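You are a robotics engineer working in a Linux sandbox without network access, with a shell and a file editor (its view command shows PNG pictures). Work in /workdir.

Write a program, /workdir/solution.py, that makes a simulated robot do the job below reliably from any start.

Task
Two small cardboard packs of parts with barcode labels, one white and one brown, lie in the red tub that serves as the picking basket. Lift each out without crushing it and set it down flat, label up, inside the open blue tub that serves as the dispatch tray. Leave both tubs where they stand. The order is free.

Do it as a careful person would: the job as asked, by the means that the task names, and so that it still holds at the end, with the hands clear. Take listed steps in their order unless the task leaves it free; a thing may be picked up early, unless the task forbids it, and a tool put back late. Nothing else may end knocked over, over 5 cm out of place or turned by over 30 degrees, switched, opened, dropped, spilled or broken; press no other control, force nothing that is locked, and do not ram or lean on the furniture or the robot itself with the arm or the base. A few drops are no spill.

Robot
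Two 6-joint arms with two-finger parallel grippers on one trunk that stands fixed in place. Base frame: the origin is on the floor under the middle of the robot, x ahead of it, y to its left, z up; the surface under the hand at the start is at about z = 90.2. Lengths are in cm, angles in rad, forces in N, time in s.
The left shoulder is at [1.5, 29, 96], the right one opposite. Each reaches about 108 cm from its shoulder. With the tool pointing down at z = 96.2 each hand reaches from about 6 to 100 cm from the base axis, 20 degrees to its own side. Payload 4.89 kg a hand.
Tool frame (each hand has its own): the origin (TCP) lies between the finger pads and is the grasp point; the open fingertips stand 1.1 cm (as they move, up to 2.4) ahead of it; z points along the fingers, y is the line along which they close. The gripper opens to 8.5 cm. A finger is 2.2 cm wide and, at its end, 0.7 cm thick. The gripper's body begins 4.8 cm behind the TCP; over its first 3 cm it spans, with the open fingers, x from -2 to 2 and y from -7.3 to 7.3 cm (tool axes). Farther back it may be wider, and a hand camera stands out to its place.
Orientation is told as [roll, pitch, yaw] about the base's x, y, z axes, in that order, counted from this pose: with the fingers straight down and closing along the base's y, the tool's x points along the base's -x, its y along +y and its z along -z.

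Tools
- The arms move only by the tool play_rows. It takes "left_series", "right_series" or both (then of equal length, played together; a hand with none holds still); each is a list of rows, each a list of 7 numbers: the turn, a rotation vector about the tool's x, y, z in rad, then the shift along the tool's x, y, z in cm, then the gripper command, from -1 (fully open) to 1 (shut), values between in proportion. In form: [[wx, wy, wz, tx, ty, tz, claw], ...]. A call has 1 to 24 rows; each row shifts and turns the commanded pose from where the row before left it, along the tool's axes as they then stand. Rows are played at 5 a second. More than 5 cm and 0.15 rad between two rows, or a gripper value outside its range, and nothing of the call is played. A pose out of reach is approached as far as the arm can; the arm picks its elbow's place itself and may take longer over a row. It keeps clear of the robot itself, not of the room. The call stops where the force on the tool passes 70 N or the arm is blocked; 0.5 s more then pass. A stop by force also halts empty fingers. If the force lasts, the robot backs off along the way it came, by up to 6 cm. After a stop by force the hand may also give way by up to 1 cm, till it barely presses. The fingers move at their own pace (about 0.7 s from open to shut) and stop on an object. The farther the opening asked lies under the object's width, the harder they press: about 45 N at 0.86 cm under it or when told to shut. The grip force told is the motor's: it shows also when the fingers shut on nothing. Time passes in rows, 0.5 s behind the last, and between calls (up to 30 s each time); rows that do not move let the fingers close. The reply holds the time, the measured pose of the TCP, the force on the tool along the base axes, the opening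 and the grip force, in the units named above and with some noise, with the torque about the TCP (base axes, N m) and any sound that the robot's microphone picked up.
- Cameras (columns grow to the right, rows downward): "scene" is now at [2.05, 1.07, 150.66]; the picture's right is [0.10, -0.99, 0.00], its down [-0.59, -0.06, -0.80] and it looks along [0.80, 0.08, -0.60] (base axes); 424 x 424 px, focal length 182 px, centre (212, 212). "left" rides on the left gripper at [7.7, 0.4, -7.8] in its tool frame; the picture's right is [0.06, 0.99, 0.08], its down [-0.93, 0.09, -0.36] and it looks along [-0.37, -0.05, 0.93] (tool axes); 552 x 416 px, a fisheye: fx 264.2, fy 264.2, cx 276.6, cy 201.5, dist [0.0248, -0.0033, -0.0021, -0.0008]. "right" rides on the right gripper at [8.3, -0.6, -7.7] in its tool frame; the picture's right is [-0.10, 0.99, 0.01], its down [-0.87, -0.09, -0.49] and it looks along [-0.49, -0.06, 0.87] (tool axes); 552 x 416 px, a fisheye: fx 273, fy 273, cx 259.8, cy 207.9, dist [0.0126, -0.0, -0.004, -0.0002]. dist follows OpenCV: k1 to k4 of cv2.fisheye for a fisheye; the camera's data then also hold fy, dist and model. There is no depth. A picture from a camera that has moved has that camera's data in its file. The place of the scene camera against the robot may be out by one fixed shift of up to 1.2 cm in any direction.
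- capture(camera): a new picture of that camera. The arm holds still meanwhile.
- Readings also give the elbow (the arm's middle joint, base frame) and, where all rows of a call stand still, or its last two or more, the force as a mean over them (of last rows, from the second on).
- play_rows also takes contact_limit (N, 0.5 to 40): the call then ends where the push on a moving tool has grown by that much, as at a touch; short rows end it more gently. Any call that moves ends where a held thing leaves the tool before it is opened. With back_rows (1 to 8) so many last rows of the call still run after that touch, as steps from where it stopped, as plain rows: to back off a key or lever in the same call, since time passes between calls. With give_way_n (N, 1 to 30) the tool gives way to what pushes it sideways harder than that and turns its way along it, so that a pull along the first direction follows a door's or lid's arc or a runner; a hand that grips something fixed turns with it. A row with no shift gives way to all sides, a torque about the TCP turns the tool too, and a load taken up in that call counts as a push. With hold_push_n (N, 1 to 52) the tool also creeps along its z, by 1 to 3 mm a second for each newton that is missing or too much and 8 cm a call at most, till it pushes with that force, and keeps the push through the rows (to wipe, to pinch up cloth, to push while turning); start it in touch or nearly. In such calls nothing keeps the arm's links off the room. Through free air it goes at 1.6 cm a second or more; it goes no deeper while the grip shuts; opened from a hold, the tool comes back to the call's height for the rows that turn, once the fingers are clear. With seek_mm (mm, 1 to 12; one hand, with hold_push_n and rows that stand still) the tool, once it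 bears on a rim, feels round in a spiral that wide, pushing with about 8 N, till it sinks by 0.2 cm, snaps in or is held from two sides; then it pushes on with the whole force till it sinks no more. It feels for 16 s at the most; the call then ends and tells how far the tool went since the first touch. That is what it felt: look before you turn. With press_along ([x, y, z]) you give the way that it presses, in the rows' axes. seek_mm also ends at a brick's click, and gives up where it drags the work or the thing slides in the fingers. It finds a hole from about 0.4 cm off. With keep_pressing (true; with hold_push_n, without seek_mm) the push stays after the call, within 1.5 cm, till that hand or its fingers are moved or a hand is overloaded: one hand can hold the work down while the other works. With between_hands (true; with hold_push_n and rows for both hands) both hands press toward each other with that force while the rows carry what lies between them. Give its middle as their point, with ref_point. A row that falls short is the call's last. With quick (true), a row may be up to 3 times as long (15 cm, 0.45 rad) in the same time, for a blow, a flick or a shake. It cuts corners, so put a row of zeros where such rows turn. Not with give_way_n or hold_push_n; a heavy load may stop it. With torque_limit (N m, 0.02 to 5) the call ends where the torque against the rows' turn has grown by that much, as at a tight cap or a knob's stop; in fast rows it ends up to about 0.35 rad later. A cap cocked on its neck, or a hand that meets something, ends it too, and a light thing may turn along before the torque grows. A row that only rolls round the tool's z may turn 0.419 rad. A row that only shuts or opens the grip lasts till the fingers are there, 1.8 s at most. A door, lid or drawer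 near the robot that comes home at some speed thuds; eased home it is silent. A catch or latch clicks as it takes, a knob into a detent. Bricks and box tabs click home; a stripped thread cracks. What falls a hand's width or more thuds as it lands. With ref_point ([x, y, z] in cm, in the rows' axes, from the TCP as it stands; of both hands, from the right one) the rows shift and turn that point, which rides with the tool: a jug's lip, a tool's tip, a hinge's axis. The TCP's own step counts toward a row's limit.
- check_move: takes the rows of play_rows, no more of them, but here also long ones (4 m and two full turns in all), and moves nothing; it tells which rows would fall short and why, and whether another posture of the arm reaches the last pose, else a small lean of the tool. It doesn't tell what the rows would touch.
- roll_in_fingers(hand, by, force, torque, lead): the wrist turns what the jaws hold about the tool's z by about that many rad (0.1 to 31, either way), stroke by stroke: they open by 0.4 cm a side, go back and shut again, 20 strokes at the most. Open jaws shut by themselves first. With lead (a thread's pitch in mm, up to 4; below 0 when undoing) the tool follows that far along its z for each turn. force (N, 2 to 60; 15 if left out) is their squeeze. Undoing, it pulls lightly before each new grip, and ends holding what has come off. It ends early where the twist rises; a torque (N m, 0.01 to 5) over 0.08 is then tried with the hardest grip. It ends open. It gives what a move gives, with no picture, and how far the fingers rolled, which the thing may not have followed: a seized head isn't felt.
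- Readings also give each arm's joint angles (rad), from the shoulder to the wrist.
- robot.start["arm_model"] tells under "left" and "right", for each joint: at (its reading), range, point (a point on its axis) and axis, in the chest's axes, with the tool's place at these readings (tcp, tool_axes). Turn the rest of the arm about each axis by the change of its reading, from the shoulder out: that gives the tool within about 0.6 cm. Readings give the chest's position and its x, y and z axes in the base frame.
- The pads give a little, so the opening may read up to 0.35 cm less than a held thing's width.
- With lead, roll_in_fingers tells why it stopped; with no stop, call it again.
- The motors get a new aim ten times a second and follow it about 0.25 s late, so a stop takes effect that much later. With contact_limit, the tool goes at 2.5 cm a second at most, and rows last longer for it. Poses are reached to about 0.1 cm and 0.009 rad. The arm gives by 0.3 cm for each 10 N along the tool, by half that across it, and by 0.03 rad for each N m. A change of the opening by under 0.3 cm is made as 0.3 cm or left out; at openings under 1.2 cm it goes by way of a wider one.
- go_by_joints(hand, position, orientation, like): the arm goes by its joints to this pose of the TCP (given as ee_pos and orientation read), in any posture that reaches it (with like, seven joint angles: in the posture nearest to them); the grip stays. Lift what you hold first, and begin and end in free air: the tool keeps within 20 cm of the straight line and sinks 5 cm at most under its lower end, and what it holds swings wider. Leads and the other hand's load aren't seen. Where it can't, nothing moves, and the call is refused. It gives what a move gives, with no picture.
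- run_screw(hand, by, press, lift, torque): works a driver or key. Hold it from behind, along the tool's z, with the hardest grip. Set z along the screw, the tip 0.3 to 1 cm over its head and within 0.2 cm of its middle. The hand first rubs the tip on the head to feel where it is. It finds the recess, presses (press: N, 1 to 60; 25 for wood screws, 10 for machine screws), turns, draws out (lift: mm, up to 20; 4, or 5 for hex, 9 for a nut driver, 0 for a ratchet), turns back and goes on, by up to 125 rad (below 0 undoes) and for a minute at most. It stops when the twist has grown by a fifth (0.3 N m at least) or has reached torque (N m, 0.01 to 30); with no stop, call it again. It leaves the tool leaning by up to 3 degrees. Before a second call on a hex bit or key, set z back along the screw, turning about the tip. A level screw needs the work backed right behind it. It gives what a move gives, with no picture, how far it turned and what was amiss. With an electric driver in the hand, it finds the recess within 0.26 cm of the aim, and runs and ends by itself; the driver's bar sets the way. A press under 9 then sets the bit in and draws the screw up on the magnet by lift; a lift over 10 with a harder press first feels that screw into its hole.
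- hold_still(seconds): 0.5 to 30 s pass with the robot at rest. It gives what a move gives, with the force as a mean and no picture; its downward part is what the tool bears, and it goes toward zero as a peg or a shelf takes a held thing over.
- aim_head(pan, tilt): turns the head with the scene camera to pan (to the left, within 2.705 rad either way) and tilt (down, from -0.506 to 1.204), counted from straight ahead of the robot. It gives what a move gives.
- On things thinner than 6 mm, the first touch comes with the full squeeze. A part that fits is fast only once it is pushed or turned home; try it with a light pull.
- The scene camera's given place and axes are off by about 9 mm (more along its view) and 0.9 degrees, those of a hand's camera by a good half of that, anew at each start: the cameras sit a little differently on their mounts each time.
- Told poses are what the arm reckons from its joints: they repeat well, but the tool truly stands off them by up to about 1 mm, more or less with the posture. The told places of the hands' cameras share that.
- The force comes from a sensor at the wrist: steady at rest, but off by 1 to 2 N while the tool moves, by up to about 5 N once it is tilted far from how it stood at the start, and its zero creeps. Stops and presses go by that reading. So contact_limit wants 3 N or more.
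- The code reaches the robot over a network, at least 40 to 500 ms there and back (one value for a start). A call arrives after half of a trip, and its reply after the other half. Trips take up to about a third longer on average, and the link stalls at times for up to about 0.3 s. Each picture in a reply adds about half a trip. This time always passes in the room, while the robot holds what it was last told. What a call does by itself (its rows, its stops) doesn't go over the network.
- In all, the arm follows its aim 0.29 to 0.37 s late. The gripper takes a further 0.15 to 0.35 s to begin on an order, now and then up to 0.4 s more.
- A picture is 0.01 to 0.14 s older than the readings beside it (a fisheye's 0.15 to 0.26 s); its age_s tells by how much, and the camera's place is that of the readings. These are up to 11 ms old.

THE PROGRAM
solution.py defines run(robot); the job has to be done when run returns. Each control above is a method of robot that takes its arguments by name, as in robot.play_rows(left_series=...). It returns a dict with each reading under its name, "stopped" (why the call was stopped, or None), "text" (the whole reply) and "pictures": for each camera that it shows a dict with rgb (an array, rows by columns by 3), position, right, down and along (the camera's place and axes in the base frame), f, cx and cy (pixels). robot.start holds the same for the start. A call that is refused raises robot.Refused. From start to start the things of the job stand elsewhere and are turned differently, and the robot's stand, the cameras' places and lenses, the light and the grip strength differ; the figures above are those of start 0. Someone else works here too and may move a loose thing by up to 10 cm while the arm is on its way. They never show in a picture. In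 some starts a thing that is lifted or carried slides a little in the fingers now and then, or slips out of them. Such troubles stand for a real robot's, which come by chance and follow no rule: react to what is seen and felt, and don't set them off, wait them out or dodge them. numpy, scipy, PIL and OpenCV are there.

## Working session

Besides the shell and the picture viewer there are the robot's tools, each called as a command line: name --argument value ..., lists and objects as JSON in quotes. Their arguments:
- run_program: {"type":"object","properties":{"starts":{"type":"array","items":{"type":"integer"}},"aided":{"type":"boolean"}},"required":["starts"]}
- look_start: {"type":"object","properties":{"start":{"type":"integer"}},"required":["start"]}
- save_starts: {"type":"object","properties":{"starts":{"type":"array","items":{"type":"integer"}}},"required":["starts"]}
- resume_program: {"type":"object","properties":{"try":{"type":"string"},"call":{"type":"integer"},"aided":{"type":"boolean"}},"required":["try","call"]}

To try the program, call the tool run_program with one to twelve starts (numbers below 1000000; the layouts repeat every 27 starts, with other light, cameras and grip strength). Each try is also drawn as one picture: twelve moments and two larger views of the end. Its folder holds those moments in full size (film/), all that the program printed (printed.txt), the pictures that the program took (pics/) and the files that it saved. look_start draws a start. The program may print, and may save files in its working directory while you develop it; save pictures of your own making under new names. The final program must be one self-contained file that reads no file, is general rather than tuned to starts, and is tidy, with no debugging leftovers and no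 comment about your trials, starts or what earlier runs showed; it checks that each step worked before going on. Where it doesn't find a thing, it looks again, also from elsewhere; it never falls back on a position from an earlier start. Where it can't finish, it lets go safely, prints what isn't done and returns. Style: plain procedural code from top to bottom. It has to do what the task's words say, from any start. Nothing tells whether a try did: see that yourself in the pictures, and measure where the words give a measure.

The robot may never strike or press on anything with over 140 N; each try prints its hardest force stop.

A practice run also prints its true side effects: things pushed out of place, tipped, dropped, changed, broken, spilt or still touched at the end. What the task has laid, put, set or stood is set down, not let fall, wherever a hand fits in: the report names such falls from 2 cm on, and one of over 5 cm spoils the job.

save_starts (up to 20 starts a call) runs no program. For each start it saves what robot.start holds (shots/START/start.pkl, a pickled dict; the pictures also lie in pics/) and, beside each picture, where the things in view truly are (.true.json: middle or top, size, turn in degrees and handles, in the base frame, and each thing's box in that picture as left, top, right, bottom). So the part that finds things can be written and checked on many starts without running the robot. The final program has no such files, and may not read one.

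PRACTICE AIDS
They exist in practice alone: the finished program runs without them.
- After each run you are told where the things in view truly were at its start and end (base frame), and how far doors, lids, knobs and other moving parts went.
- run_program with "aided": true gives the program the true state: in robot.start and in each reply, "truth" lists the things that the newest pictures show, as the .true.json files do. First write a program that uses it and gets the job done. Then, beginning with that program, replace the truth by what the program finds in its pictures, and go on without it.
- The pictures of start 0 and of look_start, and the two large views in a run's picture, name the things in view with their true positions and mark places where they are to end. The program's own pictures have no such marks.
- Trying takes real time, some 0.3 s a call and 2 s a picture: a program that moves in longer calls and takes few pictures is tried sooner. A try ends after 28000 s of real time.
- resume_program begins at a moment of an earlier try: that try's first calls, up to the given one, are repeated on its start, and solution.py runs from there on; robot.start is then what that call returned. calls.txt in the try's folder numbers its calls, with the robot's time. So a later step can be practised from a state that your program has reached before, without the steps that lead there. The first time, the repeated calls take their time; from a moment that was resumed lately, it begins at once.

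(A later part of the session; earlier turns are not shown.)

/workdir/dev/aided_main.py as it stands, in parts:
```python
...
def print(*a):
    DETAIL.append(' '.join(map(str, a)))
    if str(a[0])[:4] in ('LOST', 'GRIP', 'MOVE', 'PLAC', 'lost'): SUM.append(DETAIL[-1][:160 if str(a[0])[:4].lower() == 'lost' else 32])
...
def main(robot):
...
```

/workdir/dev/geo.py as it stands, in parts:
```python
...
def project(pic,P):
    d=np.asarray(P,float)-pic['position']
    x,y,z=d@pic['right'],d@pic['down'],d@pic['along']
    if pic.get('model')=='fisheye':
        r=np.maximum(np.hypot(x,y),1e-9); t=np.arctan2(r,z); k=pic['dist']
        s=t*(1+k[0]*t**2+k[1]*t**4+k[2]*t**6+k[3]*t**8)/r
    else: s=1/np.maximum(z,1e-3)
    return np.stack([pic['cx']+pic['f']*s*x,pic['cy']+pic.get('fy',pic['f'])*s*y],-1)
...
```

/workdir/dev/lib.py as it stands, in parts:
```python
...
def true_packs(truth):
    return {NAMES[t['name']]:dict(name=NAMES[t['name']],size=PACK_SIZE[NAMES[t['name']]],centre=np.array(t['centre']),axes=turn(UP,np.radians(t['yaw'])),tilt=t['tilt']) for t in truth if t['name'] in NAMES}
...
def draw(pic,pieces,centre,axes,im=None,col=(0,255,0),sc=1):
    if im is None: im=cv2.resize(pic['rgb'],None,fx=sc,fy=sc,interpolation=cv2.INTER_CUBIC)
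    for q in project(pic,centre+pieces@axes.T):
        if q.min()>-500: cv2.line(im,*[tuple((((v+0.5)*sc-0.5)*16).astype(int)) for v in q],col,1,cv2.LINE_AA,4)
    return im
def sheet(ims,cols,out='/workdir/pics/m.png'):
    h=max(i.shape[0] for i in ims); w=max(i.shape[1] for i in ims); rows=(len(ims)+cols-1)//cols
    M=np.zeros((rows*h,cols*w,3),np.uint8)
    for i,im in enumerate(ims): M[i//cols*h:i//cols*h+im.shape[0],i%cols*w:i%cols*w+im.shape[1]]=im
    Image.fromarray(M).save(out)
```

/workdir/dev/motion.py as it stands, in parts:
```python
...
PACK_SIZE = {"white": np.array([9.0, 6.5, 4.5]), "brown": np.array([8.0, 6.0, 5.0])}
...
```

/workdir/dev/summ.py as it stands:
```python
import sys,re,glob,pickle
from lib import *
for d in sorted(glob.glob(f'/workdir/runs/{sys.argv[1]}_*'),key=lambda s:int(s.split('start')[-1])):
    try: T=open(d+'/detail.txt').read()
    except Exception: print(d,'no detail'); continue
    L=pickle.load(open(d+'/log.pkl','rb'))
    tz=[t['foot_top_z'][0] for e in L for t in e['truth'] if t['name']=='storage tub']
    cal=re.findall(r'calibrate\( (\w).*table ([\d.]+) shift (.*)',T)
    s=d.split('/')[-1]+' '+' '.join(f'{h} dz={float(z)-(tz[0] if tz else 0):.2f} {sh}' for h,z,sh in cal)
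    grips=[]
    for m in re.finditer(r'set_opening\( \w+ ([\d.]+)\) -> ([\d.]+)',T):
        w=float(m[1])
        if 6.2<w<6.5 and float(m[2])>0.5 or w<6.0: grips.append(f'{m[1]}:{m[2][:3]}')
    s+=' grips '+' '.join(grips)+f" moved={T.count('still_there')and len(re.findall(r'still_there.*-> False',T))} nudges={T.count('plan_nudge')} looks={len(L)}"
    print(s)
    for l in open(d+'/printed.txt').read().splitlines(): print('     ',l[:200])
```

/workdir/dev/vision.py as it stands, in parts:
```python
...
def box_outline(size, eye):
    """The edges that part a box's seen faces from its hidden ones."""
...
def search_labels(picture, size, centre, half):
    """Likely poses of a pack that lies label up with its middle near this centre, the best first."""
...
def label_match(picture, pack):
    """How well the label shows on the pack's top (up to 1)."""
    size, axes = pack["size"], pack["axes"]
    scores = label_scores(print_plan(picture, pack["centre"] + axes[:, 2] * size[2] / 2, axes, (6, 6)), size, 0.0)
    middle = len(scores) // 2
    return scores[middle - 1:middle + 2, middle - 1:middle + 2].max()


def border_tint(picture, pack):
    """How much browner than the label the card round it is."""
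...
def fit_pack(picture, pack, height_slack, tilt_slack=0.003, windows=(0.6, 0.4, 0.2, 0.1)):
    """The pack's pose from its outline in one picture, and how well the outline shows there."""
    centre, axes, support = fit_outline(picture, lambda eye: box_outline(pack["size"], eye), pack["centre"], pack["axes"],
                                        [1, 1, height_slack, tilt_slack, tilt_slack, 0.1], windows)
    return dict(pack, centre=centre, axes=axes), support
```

View /workdir/start0/pics/000_scene.png

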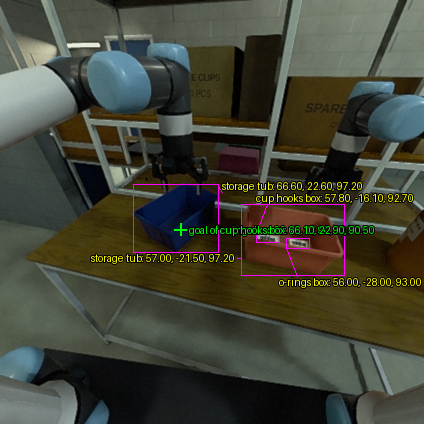

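```bash
cd /workdir/dev && cat geo.py | head -40; cat > t7.py <<'EOF'
from lib import *
exec(open('/workdir/dev/main.py').read())
L=pickle.load(open('/workdir/runs/011_start3/log.pkl','rb'))
ims=[]
for i in (20,22,24,26,28):
    e=L[i]; pic=e['pic']; tp=true_packs(e['truth'])['brown']
    size=PACK_SIZE['brown']; tub=e['tubs']['blue']
    centre=np.array([tub[0],tub[1],e['table']+0.3+2.5])
    im=None
    for middle,axes in search_labels(pic,size,centre,19):
        pack,support=fit_pack(pic,{"name":'brown',"size":size,"centre":middle,"axes":axes},1.0)
        print(i,middle,pack['centre'],tp['centre'],round(support,2),round(label_match(pic,pack),2),round(border_tint(pic,pack),2))
        im=draw(pic,box_outline(size,(pic['position']-pack['centre'])@pack['axes']),pack['centre'],pack['axes'],im,sc=3)
    if im is not None:
        c=(project(pic,tp['centre'])*3).astype(int); ims.append(im[max(0,c[1]-220):c[1]+220,max(0,c[0]-220):c[0]+220])
sheet(ims,3)
EOF
python3 t7.py
```

```text
import numpy as np, cv2, pickle, json
def project(pic,P):
    d=np.asarray(P,float)-pic['position']
    x,y,z=d@pic['right'],d@pic['down'],d@pic['along']
    if pic.get('model')=='fisheye':
        r=np.maximum(np.hypot(x,y),1e-9); t=np.arctan2(r,z); k=pic['dist']
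        s=t*(1+k[0]*t**2+k[1]*t**4+k[2]*t**6+k[3]*t**8)/r
    else: s=1/np.maximum(z,1e-3)
    return np.stack([pic['cx']+pic['f']*s*x,pic['cy']+pic.get('fy',pic['f'])*s*y],-1)
def ortho(pic,c,yaw,hu,hv,ppc,z):
    u,v=np.meshgrid(np.arange(-hu*ppc,hu*ppc+1)/ppc,np.arange(-hv*ppc,hv*ppc+1)/ppc)
    v=-v
    P=np.stack([c[0]+u*np.cos(yaw)-v*np.sin(yaw),c[1]+u*np.sin(yaw)+v*np.cos(yaw),u*0+z],-1)
    q=project(pic,P).astype(np.float32)
    return cv2.remap(pic['rgb'],q[...,0],q[...,1],cv2.INTER_CUBIC)
def grid(im,hu,hv,ppc,step=1):
    im=im.copy()
    for a in range(-int(hu),int(hu)+1):
        for b in range(-int(hv),int(hv)+1):
            if a%step==0 and b%step==0: cv2.circle(im,(int((a+hu)*ppc),int((b+hv)*ppc)),2 if a%5==0 and b%5==0 else 0,(0,255,0),-1)
    return im
import glob
def logs(pattern='runs/*/log.pkl'):
    for f in sorted(glob.glob('/workdir/'+pattern)):
        L=pickle.load(open(f,'rb'))
        if L and isinstance(L[0],dict): yield f.split('/')[-2],L
20 [36.39 68.19 92.13] [36.76 68.24 92.09] [36.8 68.  92. ] 0.89 0.28 0.44
20 [23.19 55.29 92.13] [22.36 55.15 92.35] [36.8 68.  92. ] 0.23 0.18 -0.0
20 [59.99 51.69 92.13] [60.43 51.43 92.37] [36.8 68.  92. ] 0.36 0.09 0.06
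22 [36.32 68.07 92.13] [36.79 68.05 92.46] [36.8 68.  92. ] 0.81 0.35 0.48
22 [23.2  55.34 92.13] [22.37 55.99 92.49] [36.8 68.  92. ] 0.27 0.0 0.01
22 [61.3  78.81 92.13] [60.89 78.57 91.71] [36.8 68.  92. ] 0.3 0.06 0.03
22 [36.81 74.1  92.13] [36.99 74.33 92.06] [36.8 68.  92. ] 0.38 0.15 -0.47
24 [60.56 79.09 92.13] [60.2  78.79 91.54] [36.8 68.  92. ] 0.28 0.05 0.0
24 [35.43 68.49 92.13] [36.09 68.49 91.79] [36.8 68.  92. ] 0.67 0.21 0.51
24 [23.22 55.35 92.13] [22.37 55.19 92.36] [36.8 68.  92. ] 0.23 0.17 -0.0
26 [36.31 68.05 92.13] [36.79 68.16 92.19] [36.8 68.  92. ] 0.84 0.38 0.43
26 [23.2  55.32 92.13] [22.42 54.85 92.45] [36.8 68.  92. ] 0.22 0.17 0.01
26 [44.8  84.5  92.13] [44.49 84.03 91.32] [36.8 68.  92. ] 0.31 0.17 0.11
26 [41.06 71.95 92.13] [40.67 72.17 92.01] [36.8 68.  92. ] 0.39 0.03 0.1
28 [35.42 68.48 92.13] [36.42 68.76 90.74] [36.8 68.  92. ] 0.63 0.21 0.46
28 [39.75 70.87 92.13] [39.55 71.07 92.  ] [36.8 68.  92. ] 0.41 0.15 0.07
28 [23.21 55.33 92.13] [22.34 55.66 92.4 ] [36.8 68.  92. ] 0.22 0.1 -0.01
```

View /workdir/pics/m.png

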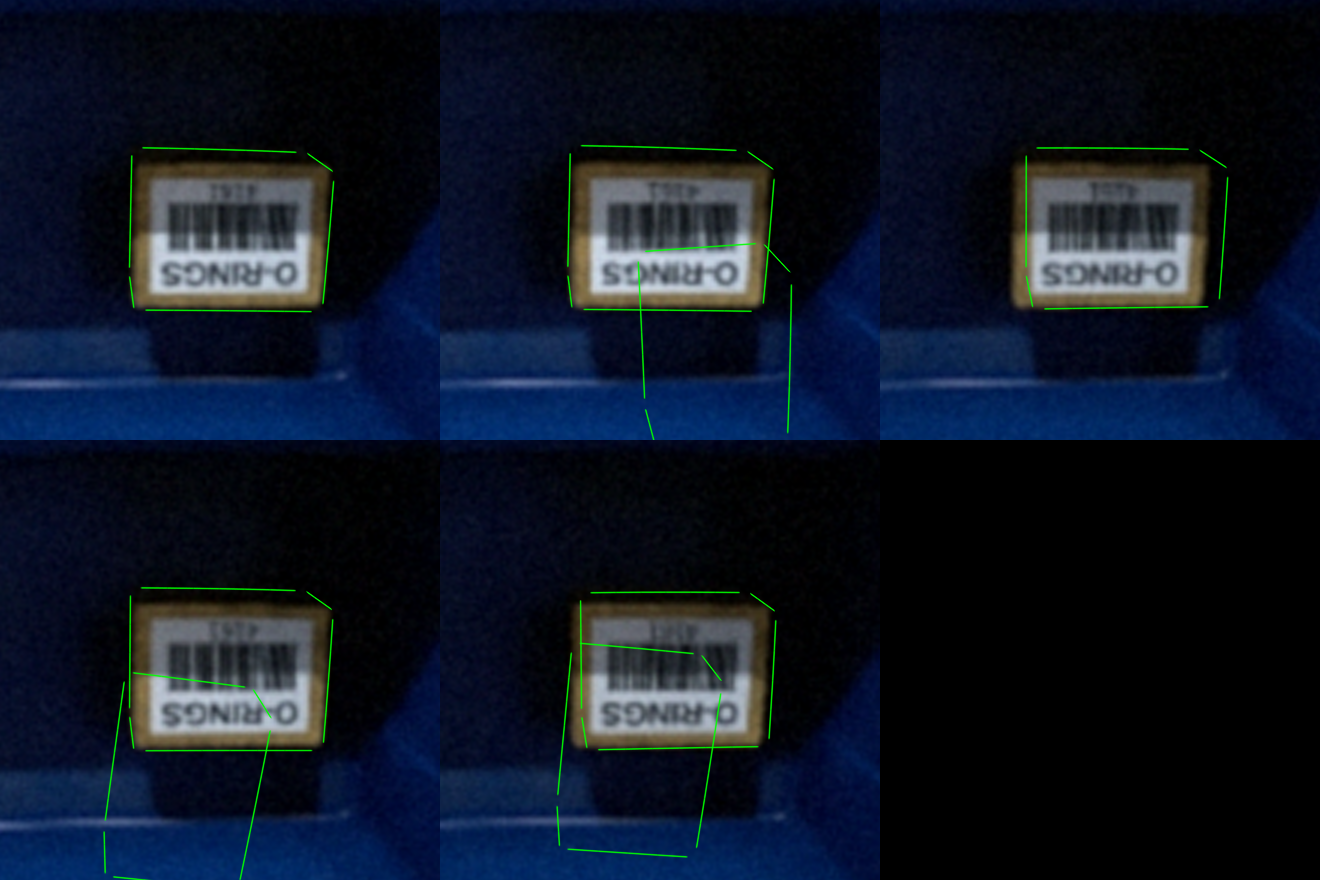

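```bash
cd /workdir/dev && python3 summ.py 011; python3 summ.py 010; cd ..; grep -l "left the tool" runs/*/*.txt; for f in $(grep -l "left the tool" runs/*/printed.txt); do echo $f; grep -B3 -A4 "left the tool" $f | cut -c1-330; done
```

```text
011_start0 l dz=0.17 [-0.52, 0.52, 0.08] grips 5.92:2.9 6.39:3.7 moved=1 nudges=0 looks=28
011_start1 l dz=0.06 [0.6, 0.33, -0.49] grips 6.42:1.6 6.42:1.1 6.39:0.9 6.37:2.4 5.92:1.4 5.89:1.4 5.87:2.4 moved=0 nudges=0 looks=31
      Trouble: the white pack does not show in the fingers
011_start3 l dz=0.13 [-0.35, 0.15, -0.86] grips 5.92:2.1 moved=1 nudges=6 looks=30
      Trouble: the fingers do not fit round a pack
      Trouble: the fingers do not fit round a pack
      Trouble: the fingers do not fit round a pack
      Trouble: the fingers do not fit round a pack
      Trouble: the fingers do not fit round a pack
      Trouble: the fingers do not fit round a pack
      Not done: the white pack has not been set down label up in the blue tub.
      Not done: the brown pack has not been set down label up in the blue tub.
011_start5 l dz=0.11 [0.13, 0.1, -0.35] grips 6.42:2.4 5.92:1.3 5.89:0.9 5.87:3.1 moved=0 nudges=0 looks=25
011_start8 l dz=0.14 [-0.08, -0.1, -0.59] grips 6.42:2.2 5.92:3.5 moved=0 nudges=0 looks=25
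010_start13 l dz=0.34 [0.03, 0.59, -0.1] grips 6.42:3.3 5.92:2.2 moved=0 nudges=0 looks=25
runs/007_start12/detail.txt
runs/007_start12/printed.txt
runs/007_start29/detail.txt
runs/007_start29/printed.txt
runs/007_start30/detail.txt
runs/007_start30/printed.txt
runs/007_start12/printed.txt
GRIP brown 0.2 (6.53, 2.0)
LOST stopped in row 5 (left hand): the held thing left the tool; the commanded pose is now the measured one
lost     t=34.4 left [47.7, 25.01, 95.36] w=8.53 f=0.1 [('o-r', [47.7, 25.0, 91.9], -78.0, 0), ('cup', [50.3, 13.3, 91.7], -78.0, 0)] 
GRIP brown 0.2 (5.85, 0.0)
LOST None
lost     t=76.6 left [55.59, -12.84, 96.4] w=8.53 f=0.0 [('o-r', [47.7, 25.0, 91.9], -78.0, 0), ('cup', [50.3, 13.3, 91.7], -78.0, 0)] 
runs/007_start29/printed.txt
PLACE dz 0.68 [0.7, 0.1, 1.1] st
MOVED at pre
GRIP white 0.2 (6.45, 6.6)
LOST stopped in row 5 (left hand): the held thing left the tool; the commanded pose is now the measured one
lost     t=91.6 left [48.57, 31.56, 99.9] w=8.51 f=0.1 [('o-r', [51.2, 43.1, 92.4], -103.0, 0), ('cup', [48.8, 31.6, 92.1], -104.0, 0)] 
runs/007_start30/printed.txt
GRIP brown 0.2 (5.95, 4.7)
PLACE dz 1.58 [0.3, -0.4, 0.6] s
GRIP white 0.2 (6.43, 6.5)
LOST stopped in row 5 (left hand): the held thing left the tool; the commanded pose is now the measured one
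lost     t=74.5 left [49.15, 6.93, 105.56] w=8.52 f=0.1 [('o-r', [36.7, 68.0, 92.0], -24.0, 0), ('cup', [49.3, 6.9, 91.8], 102.0, 0)] 
GRIP white 0.2 (6.43, 6.4)
PLACE dz 1.0 [0.8, 0.0, -1.9] stTraceback (most recent call last):
  File "/workdir/dev/summ.py", line 6, in <module>
    L=pickle.load(open(d+'/log.pkl','rb'))
                  ~~~~^^^^^^^^^^^^^^^^^^^
FileNotFoundError: [Errno 2] No such file or directory: '/workdir/runs/011_start9/log.pkl'
```

```bash
cd /workdir; for d in runs/005_* runs/006_*; do echo $d; cut -c1-170 $d/printed.txt | head -40; done | head -230
```

```text
runs/005_start1
down     t=12.1 left [60.44, 53.31, 93.51] w=8.51 f=0.0 [('o-r', [64.8, 42.1, 93.0], 112.0, 0), ('cup', [60.4, 53.3, 92.7], 112.0, 0)] 
end      t=106.9 left [60.37, 53.2, 112.44] w=8.51 f=0.0 [('o-r', [64.8, 42.1, 93.0], 112.0, 0), ('cup', [60.4, 53.3, 92.7], 112.0, 0)] 
white
((-0.1, 6.49, 1.2), 6.45, 1.4, -1.28)
((-0.15, 6.45, 2.6), 6.45, 2.3, -1.47)
((-0.2, 6.4, 3.4), 6.4, 2.6, -1.82)
((-0.2, 6.4, 4.5), 6.4, 3.5, -2.21)
((-0.25, 6.4, 4.3), 6.4, 3.9, -1.72)
((-0.3, 6.36, 7.1), 6.36, 6.7, -2.05)
((-0.2, 6.4, 3.2), 6.36, 1.8, 0.04)
((-0.35, 6.27, 4.9), 6.27, 4.4, -1.92)
((-0.4, 6.16, 2.4), 6.16, 2.3, -1.81)
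((-0.2, 6.36, 0.1), 6.36, 0.0, -0.36)
((-0.5, 6.01, 0.0), 6.01, 0.1, -0.16)
((-0.2, 6.31, 0.2), 6.31, 0.1, -0.49)
runs/005_start10
down     t=12.0 left [50.31, -22.72, 93.99] w=8.51 f=0.0 [('o-r', [50.3, -22.7, 93.5], 103.0, 0), ('cup', [47.6, -11.0, 93.3], 103.0, 0)] 
end      t=130.7 left [50.37, -22.71, 112.99] w=8.47 f=0.1 [('o-r', [50.3, -22.6, 93.5], 103.0, 0), ('cup', [47.6, -11.0, 93.3], 103.0, 0)] 
brown
((-0.1, 6.01, 2.6), 6.01, 2.2, -1.03)
((-0.15, 5.96, 4.3), 5.96, 4.3, -1.05)
((-0.2, 5.96, 4.9), 5.96, 4.9, -1.24)
((-0.2, 5.96, 5.4), 5.96, 5.6, -0.89)
((-0.25, 5.96, 8.8), 5.96, 8.9, -1.28)
((-0.3, 5.92, 10.6), 5.92, 10.2, -1.48)
((-0.2, 5.96, 7.3), 5.96, 6.7, -1.1)
((-0.35, 5.96, 9.8), 5.96, 9.8, -0.52)
((-0.4, 5.92, 14.1), 5.92, 14.4, -1.08)
((-0.2, 5.81, 0.2), 5.81, 0.1, -0.57)
((-0.5, 5.72, 10.6), 5.72, 10.2, -1.15)
((-0.2, 5.81, 0.4), 5.81, 0.7, -0.7)
runs/005_start3
down     t=14.4 left [49.19, 6.91, 92.5] w=8.51 f=0.0 [('o-r', [51.3, -4.9, 92.0], 100.0, 0), ('cup', [49.2, 6.9, 91.8], 100.0, 0)] 
end      t=121.7 left [49.14, 6.95, 111.59] w=8.51 f=0.1 [('o-r', [51.3, -4.9, 92.0], 100.0, 0), ('cup', [49.2, 6.9, 91.8], 100.0, 0)] 
white
((-0.1, 6.5, 1.7), 6.42, 1.3, -1.96)
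((-0.15, 6.42, 4.0), 6.42, 3.9, -1.71)
((-0.2, 6.38, 4.9), 6.38, 4.2, -1.99)
((-0.2, 6.38, 5.6), 6.38, 4.9, -1.86)
((-0.25, 6.38, 5.7), 6.38, 5.5, -2.12)
((-0.3, 6.35, 9.1), 6.35, 9.0, -2.2)
((-0.2, 6.38, 3.7), 6.42, 4.6, 4.2)
((-0.35, 6.35, 8.4), 6.35, 7.0, -1.58)
((-0.4, 6.31, 9.6), 6.31, 9.3, -1.69)
((-0.2, 6.38, 4.1), 6.38, 4.0, -2.14)
((-0.5, 6.19, 10.6), 6.19, 10.2, -1.9)
((-0.2, 6.35, 0.0), 6.35, 0.5, -0.52)
runs/005_start6
down     t=9.0 left [50.0, -19.91, 95.37] w=8.51 f=0.3 [('o-r', [47.6, -31.6, 92.3], 78.0, 0), ('cup', [51.8, -22.3, 92.1], 79.0, 0)] 
end      t=157.8 left [50.4, -20.03, 110.28] w=8.51 f=0.1 [('o-r', [47.5, -31.6, 92.3], 78.0, 0), ('cup', [53.0, -22.5, 92.1], 62.0, 0)] 
white
((-0.1, 6.44, 3.9), 6.63, 6.2, 10.01)
((-0.15, 6.59, 2.7), 6.59, 2.9, 3.5)
((-0.2, 6.52, 3.5), 6.48, 0.6, 3.74)
((-0.2, 6.55, 2.6), 6.55, 1.2, 4.38)
((-0.25, 6.52, 3.2), 6.44, 0.5, 3.53)
((-0.3, 6.44, 2.2), 6.4, 0.7, 3.88)
((-0.2, 6.55, 1.8), 6.55, 0.8, 4.54)
((-0.35, 6.4, 3.1), 6.37, 0.5, 3.71)
((-0.4, 6.33, 2.6), 6.29, 0.5, 2.9)
((-0.2, 6.55, 1.2), 6.55, 1.0, 4.18)
((-0.5, 6.19, 2.6), 6.12, 0.6, 3.12)
((-0.2, 6.52, 2.9), 6.48, 1.2, 3.36)
runs/005_start7
down     t=10.0 right [58.71, -21.0, 97.25] w=8.53 f=0.4 [('o-r', [61.4, -19.9, 93.7], 78.0, 0), ('cup', [61.0, -9.2, 93.4], 78.0, 0)] 
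end      t=173.7 right [59.11, -21.18, 111.88] w=8.53 f=0.0 [('o-r', [62.8, -20.2, 93.7], 81.0, 0), ('cup', [61.0, -9.2, 93.4], 78.0, 0)] 
brown
((-0.1, 6.12, 3.6), 6.34, 5.3, 8.45)
((-0.15, 6.26, 3.0), 6.26, 3.0, 2.79)
((-0.2, 6.23, 2.8), 6.19, 1.4, 4.56)
((-0.2, 6.19, 2.0), 6.12, 0.4, 4.32)
((-0.25, 6.19, 1.9), 6.16, 1.5, 4.81)
((-0.3, 6.12, 1.8), 6.05, 0.0, 3.57)
((-0.2, 6.26, 1.9), 6.23, 0.5, 4.04)
((-0.35, 6.12, 2.5), 6.05, 0.8, 3.5)
((-0.4, 6.05, 2.7), 5.98, 0.8, 4.58)
((-0.2, 6.19, 1.4), 6.16, 1.0, 4.32)
((-0.5, 5.9, 3.2), 5.87, 1.3, 4.09)
((-0.2, 6.19, 1.2), 6.16, 1.6, 3.88)
runs/006_start1
after    t=34.9 left [62.68, 47.67, 118.21] w=3.56 f=0.0 [('o-r', [67.0, 43.0, 93.0], 111.0, 0), ('cup', [62.6, 54.1, 92.7], 111.0, 0)] [[62.4, 48.1]]
[62.5873033  47.63640807 90.2         1.95476876]
('white', 3.0, np.float64(2.34), [2.28, 0.85, -0.04], [2.2, 0.8, 0.0], [-0.5, -0.9, 2.5], True, None)
('brown', 5.0, np.float64(2.26), [2.22, 0.9, -0.04], [2.2, 0.9, 0.0], [-2.0, -0.3, 5.5], True, None)
runs/006_start11
after    t=34.6 left [52.0, 42.73, 117.86] w=3.52 f=0.0 [('o-r', [50.0, 48.4, 92.6], -77.0, 0), ('cup', [52.9, 36.8, 92.4], -77.0, 0)] [[51.7, 42.1], [57.5, 3.4]]
[51.91317591 42.69240388 89.8        -1.3962634 ]
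('white', 3.0, np.float64(2.26), [2.34, 0.44, -0.03], [2.0, 0.3, 0.0], [-1.0, -0.5, 3.7], True, None)
('brown', 5.0, np.float64(2.3), [-2.44, -0.42, -0.06], [-2.4, -0.4, 0.0], [1.3, -0.1, 4.2], True, None)
runs/006_start12
after    t=38.8 left [49.07, 19.25, 117.17] w=3.47 f=0.1 [('o-r', [50.1, 25.4, 91.9], -78.0, 0), ('cup', [50.1, 15.0, 91.7], -78.0, 0)] [[49.1, 18.7], [57.0, -18.1]]
[48.99604415 19.1890738  89.1        -1.36135682]
('white', 3.0, np.float64(2.26), [-2.37, -0.49, 0.03], [-2.3, -0.5, 0.0], [2.0, -0.6, 3.7], True, None)
('brown', 5.0, np.float64(2.34), [2.36, 0.44, -0.03], [2.4, 0.4, 0.0], [-2.1, -0.6, 4.5], True, None)
runs/006_start3
after    t=38.4 left [50.35, 1.0, 117.2] w=3.57 f=0.0 [('o-r', [53.6, -4.5, 92.0], 100.0, 0), ('cup', [51.5, 7.3, 91.8], 100.0, 0)] [[50.2, 1.5]]
[50.28682409  1.00759612 89.2         1.74532925]
('white', 3.0, np.float64(2.23), [2.45, 0.41, 0.0], [2.3, 0.4, 0.0], [-1.2, -0.2, 2.7], True, None)
('brown', 5.0, np.float64(2.3), [2.25, 0.4, -0.05], [2.3, 0.4, 0.0], [-1.8, -0.1, 4.8], True, None)
runs/006_start4
after    t=32.0 right [59.64, -17.05, 118.41] w=3.51 f=0.1 [('o-r', [63.9, -22.2, 93.1], 103.0, 0), ('cup', [58.9, -11.1, 92.9], 103.0, 0)] [[60.1, -16.4], [52.9, 43.2]]
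[ 59.62096095 -16.98514786  90.3          1.81514242]
('white', 3.0, np.float64(2.33), [2.37, 0.54, 0.01], [0.7, 0.1, 0.0], [-0.7, -0.6, 1.3], True, None)
('brown', 5.0, np.float64(2.39), [2.34, 0.58, -0.04], [2.3, 0.6, 0.0], [-2.6, -0.4, 5.4], True, None)
runs/006_start7
after    t=37.2 right [59.68, -15.15, 118.88] w=3.49 f=0.0 [('o-r', [60.9, -21.5, 93.7], 79.0, 0), ('cup', [61.7, -10.6, 93.4], 80.0, 0)] [[59.9, -14.6], [49.3, 41.0]]
[ 59.79604415 -15.0890738   90.9          1.36135682]
('white', 3.0, np.float64(2.35), [-2.29, 0.51, -0.01], [-1.7, 0.5, 0.0], [2.5, 0.2, 3.7], True, None)
('brown', 5.0, np.float64(2.31), [2.31, -0.51, -0.04], [2.3, -0.5, 0.0], [-2.9, 1.6, 6.8], True, None)
```

```bash
cd /workdir; cat dev/exp_grip3.py; for d in runs/008_* ; do echo $d; cut -c1-200 $d/printed.txt | head -60; done | head -230; grep -h GRIP runs/007_*/printed.txt runs/003_*/printed.txt | head -50
```

```text
def main(robot):
    st = robot.start
    job = {"robot": robot, "reading": st, "opening": {h: OPEN for h in HANDS}, "tubs": {}, "packs": {}, "table": 90.2,
           "arms": {h: arm_dimensions(st["arm_model"][h], np.array(st["chest position"])) for h in HANDS}, "cameras": {}}
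    for h in HANDS:
        p, R = tool_pose(job, h)
        job["cameras"][h] = R.T @ (st["pictures"][h]["position"] - p)
    absorb(job, st["truth"])
    for name in ("brown", "white"):
        for k in range(3):
            pack = job["packs"][name]
            gs = grasp_options(job, pack, [p for p in job["packs"].values() if p is not pack], LEANS)
            if not gs: break
            g = gs[0]; hand = g["hand"]; p, R = g["pose"]
            use(job, hand)
            travel(job, hand, (p - 5.5 * R[:, 2], R)); job["reading"] = robot.hold_still(seconds=2); snap(job, hand, "pre")
            if np.linalg.norm(job["packs"][name]["centre"] - pack["centre"]) < 0.2: break
        if not gs: continue
        why = move(job, hand, (p, R), 0.5, contact_limit=4); snap(job, hand, "down")
        if why: continue
        def sq(d):
            job["opening"][hand] = g["width"] + d
            r = job["reading"] = robot.play_rows(**{hand + "_series": [[0, 0, 0, 0, 0, 0, claw(g["width"] + d)]] * 7})
            return r[hand + "_gripper_width"], r[hand + "_gripper_force"]
        out = [name, sq(0.65)]
        for d in (0.0, -0.05, -0.08, -0.11, -0.14, -0.17, -0.2, -0.23, -0.26, -0.1):
            a = sq(d + 0.32); b = sq(d)
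            out.append(f"{d}:{a[0]}>{b[0]}/{b[1]}")
        SUM.append(" ".join(map(str, out)))
        set_opening(job, hand, OPEN)
        move(job, hand, (p + 19 * UP, R)); snap(job, hand, "end")
runs/008_start1
brown (6.64, 0.0) 0.0:6.31>6.05/0.1 -0.05:6.31>5.96/1.4 -0.08:6.27>6.01/1.3 -0.11:6.27>5.96/2.6 -0.14:6.25>5.92/2.8 -0.17:6.2>5.87/0.2 -0.2:6.2>5.81/0.0 -0.23:6.07>5.81/0.0 -0.26:6.07>5.81/0.1 -0.1:6.
white (7.19, 0.0) 0.0:6.89>6.51/0.1 -0.05:6.8>6.51/0.5 -0.08:6.8>6.49/1.7 -0.11:6.75>6.49/0.8 -0.14:6.75>6.45/2.2 -0.17:6.71>6.45/3.9 -0.2:6.71>6.4/3.7 -0.23:6.69>6.4/4.3 -0.26:6.69>6.2/0.0 -0.1:6.71>
runs/008_start12
brown (6.63, 0.1) 0.0:6.32>6.05/0.0 -0.05:6.32>5.95/3.0 -0.08:6.26>5.98/1.8 -0.11:6.29>5.95/4.8 -0.14:6.26>5.95/6.5 -0.17:6.19>5.95/8.2 -0.2:6.19>5.95/7.9 -0.23:6.19>5.95/8.0 -0.26:6.19>5.75/0.5 -0.1:
white (7.11, 0.1) 0.0:6.83>6.53/0.1 -0.05:6.83>6.49/2.9 -0.08:6.77>6.49/1.4 -0.11:6.8>6.49/5.3 -0.14:6.77>6.43/7.4 -0.17:6.73>6.43/7.9 -0.2:6.73>6.43/8.6 -0.23:6.73>6.66/0.1 -0.26:6.6>6.19/0.0 -0.1:6.
runs/008_start31
brown (6.65, 0.1) 0.0:6.32>6.04/0.1 -0.05:6.32>6.0/1.6 -0.08:6.24>6.0/1.2 -0.11:6.27>5.97/2.7 -0.14:6.24>5.97/4.2 -0.17:6.21>5.92/4.3 -0.2:6.21>5.92/4.7 -0.23:6.21>5.88/0.1 -0.26:6.15>5.76/0.0 -0.1:6.
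white (7.12, 0.0) 0.0:6.83>6.53/0.0 -0.05:6.83>6.48/1.8 -0.08:6.77>6.48/1.2 -0.11:6.8>6.48/3.1 -0.14:6.77>6.44/3.7 -0.17:6.72>6.44/4.2 -0.2:6.72>6.44/3.9 -0.23:6.72>6.32/0.1 -0.26:6.65>6.24/0.0 -0.1:6
runs/008_start32
brown (6.66, 0.1) 0.0:6.34>6.05/0.1 -0.05:6.34>5.95/1.9 -0.08:6.24>6.02/1.1 -0.11:6.27>5.95/3.2 -0.14:6.24>5.92/4.6 -0.17:6.21>5.92/6.3 -0.2:6.21>5.92/6.7 -0.23:6.21>5.92/7.0 -0.26:6.21>5.92/6.6 -0.1:
white (7.1, 0.0) 0.0:6.85>6.53/0.0 -0.05:6.85>6.46/2.8 -0.08:6.75>6.46/1.1 -0.11:6.78>6.43/3.8 -0.14:6.75>6.43/5.7 -0.17:6.72>6.43/6.8 -0.2:6.72>6.43/6.9 -0.23:6.72>6.43/6.7 -0.26:6.43>6.4/11.1 -0.1:6
GRIP brown 0.2 (5.96, 5.8)
GRIP white 0.2 (6.49, 6.6)
GRIP white 0.2 (6.39, 8.8)
GRIP brown 0.2 (6.53, 2.0)
GRIP brown 0.2 (5.85, 0.0)
GRIP brown 0.2 (5.85, 0.1)
GRIP brown 0.2 (5.85, 0.2)
GRIP brown 0.2 (5.85, 0.1)
GRIP brown 0.2 (5.85, 0.1)
GRIP brown 0.2 (5.85, 0.0)
GRIP brown 0.2 (5.85, 0.2)
GRIP brown 0.2 (5.85, 0.0)
GRIP brown 0.2 (5.85, 0.1)
GRIP white 0.2 (6.44, 4.8)
GRIP white 0.2 (6.48, 6.7)
GRIP brown 0.2 (5.96, 4.6)
GRIP white 0.2 (6.44, 5.7)
GRIP brown 0.2 (5.96, 5.0)
GRIP brown 0.2 (5.92, 5.5)
GRIP white 0.2 (6.45, 6.6)
GRIP brown 0.2 (5.95, 4.7)
GRIP white 0.2 (6.43, 6.5)
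GRIP white 0.2 (6.43, 6.4)
GRIP white 0.2 (6.36, 0.1)
GRIP white 0.2 (6.32, 0.1)
GRIP white 0.2 (6.32, 0.0)
GRIP white 0.2 (6.32, 0.0)
GRIP white 0.2 (6.32, 0.1)
GRIP white 0.2 (6.32, 0.1)
GRIP white 0.2 (6.32, 0.1)
GRIP white 0.2 (6.32, 0.0)
GRIP white 0.2 (6.32, 0.1)
GRIP white 0.2 (6.32, 0.1)
GRIP brown 0.2 (5.92, 5.7)
GRIP white 0.2 (6.43, 7.2)
GRIP brown 0.2 (5.92, 3.5)
GRIP white 0.2 (6.4, 5.1)
GRIP white 0.2 (6.48, 6.0)
GRIP brown 0.2 (6.01, 4.9)
GRIP brown 0.55 (5.93, 18.7)
GRIP white 0.55 (7.07, 39.3)
GRIP brown 0.7 (5.57, 7.8)
GRIP white 0.7 (6.05, 9.3)
GRIP brown 0.55 (5.87, 12.6)
GRIP white 0.55 (6.4, 13.2)
GRIP brown 0.45 (5.74, 7.4)
GRIP white 0.45 (6.23, 10.2)
GRIP brown 0.7 (5.59, 11.5)
GRIP brown 0.7 (5.6, 14.0)
GRIP white 0.7 (6.12, 20.6)
```

```bash
cd /workdir/dev && cat t_pack.py | head -60; ls -la ../runs/*/log.pkl | awk '{print $5, $9}'; df -h /workdir | tail -1
```

```text
from lib import *
rows=[]; ims=[]
for k,L in logs('runs/00[37]*/log.pkl'):
    for i,e in enumerate(L[:30]):
        if e['tag'] not in ('tub red','hover','pre','down','after','tub blue','lost'): continue
        P=true_packs(e['truth']); p=np.array(e['reading'][e['cam']+'_ee_pos']); pic=e['pic']
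        for n in ('white','brown'):
            size=PACK_SIZE[n]; t=P.get(n)
            z=[x for x in e['truth'] if x['name']=='storage tub'][0]['foot_top_z'][0]
            t0=time.time(); c=search_labels(pic,size,np.array([p[0],p[1],z+0.3+size[2]/2]),22); dt=time.time()-t0
            hit=False
            for cen,ax in c:
                pk,sup=fit_pack(pic,dict(name=n,size=size,centre=cen,axes=ax),1.0)
                lm=label_match(pic,pk); tint=border_tint(pic,pk)
                who=min(P,key=lambda m:np.linalg.norm(P[m]['centre']-pk['centre'])) if P else None
                d=pk['centre']-P[who]['centre'] if who else np.ones(3)*99
                kind='none' if np.linalg.norm(d[:2])>2 else ('same' if who==n else 'other')
                ang=dang(np.arctan2(pk['axes'][1,0],pk['axes'][0,0])-np.arctan2(P[who]['axes'][1,0],P[who]['axes'][0,0]),2*np.pi) if who else 0
                rows.append((k,i,e['tag'],n,kind,sup,lm,tint,d,ang)); hit|=kind=='same'
            if t is not None and not hit and np.linalg.norm(t['centre'][:2]-p[:2])<(4 if e['tag'] in('pre','down','hover','after') else 14): print('MISS',k,i,e['tag'],n)
pickle.dump(rows,open('/tmp/rows.pkl','wb')); print(dt)
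for n in ('white','brown'):
  for kind in ('same','other','none'):
    for tag in (('tub red','tub blue','hover','pre','down','after') if kind=='same' else (None,)):
        r=[x for x in rows if x[3]==n and x[4]==kind and tag in (None,x[2])]
        if r: print(n,kind,tag,len(r),*[f'{nm} {np.percentile([x[j] for x in r],[0,5,50,95,100])}' for nm,j in (('sup',5),('lab',6),('tint',7))], 'ang',np.percentile([abs(x[9]) for x in r],[50,95,100]))
13401185 ../runs/002_start4/log.pkl
16436778 ../runs/003_start0/log.pkl
15055676 ../runs/003_start1/log.pkl
15055996 ../runs/003_start2/log.pkl
15053474 ../runs/003_start3/log.pkl
11598432 ../runs/003_start5/log.pkl
15055212 ../runs/003_start6/log.pkl
17125354 ../runs/003_start8/log.pkl
17131651 ../runs/003_start9/log.pkl
2073249 ../runs/004_start0/log.pkl
2074075 ../runs/004_start1/log.pkl
2073642 ../runs/004_start6/log.pkl
1382794 ../runs/005_start1/log.pkl
1382212 ../runs/005_start10/log.pkl
1382212 ../runs/005_start3/log.pkl
1382966 ../runs/005_start6/log.pkl
1382711 ../runs/005_start7/log.pkl
3456342 ../runs/006_start1/log.pkl
3457368 ../runs/006_start11/log.pkl
4148991 ../runs/006_start12/log.pkl
3455448 ../runs/006_start3/log.pkl
3456195 ../runs/006_start4/log.pkl
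4147080 ../runs/006_start7/log.pkl
15053442 ../runs/007_start10/log.pkl
21969434 ../runs/007_start11/log.pkl
21964448 ../runs/007_start13/log.pkl
15054587 ../runs/007_start27/log.pkl
16438414 ../runs/007_start28/log.pkl
18361390 ../runs/007_start29/log.pkl
21123106 ../runs/007_start30/log.pkl
15055085 ../runs/007_start32/log.pkl
15055085 ../runs/007_start5/log.pkl
15051638 ../runs/007_start7/log.pkl
4147917 ../runs/008_start1/log.pkl
4148600 ../runs/008_start12/log.pkl
4146908 ../runs/008_start31/log.pkl
4146503 ../runs/008_start32/log.pkl
17130120 ../runs/010_start13/log.pkl
19204771 ../runs/011_start0/log.pkl
21283632 ../runs/011_start1/log.pkl
29576795 ../runs/011_start11/log.pkl
22659897 ../runs/011_start12/log.pkl
17132969 ../runs/011_start29/log.pkl
20585961 ../runs/011_start3/log.pkl
19204057 ../runs/011_start31/log.pkl
17132216 ../runs/011_start5/log.pkl
17128919 ../runs/011_start8/log.pkl
/dev/vda        252G  2.0G   80G   3% /
```

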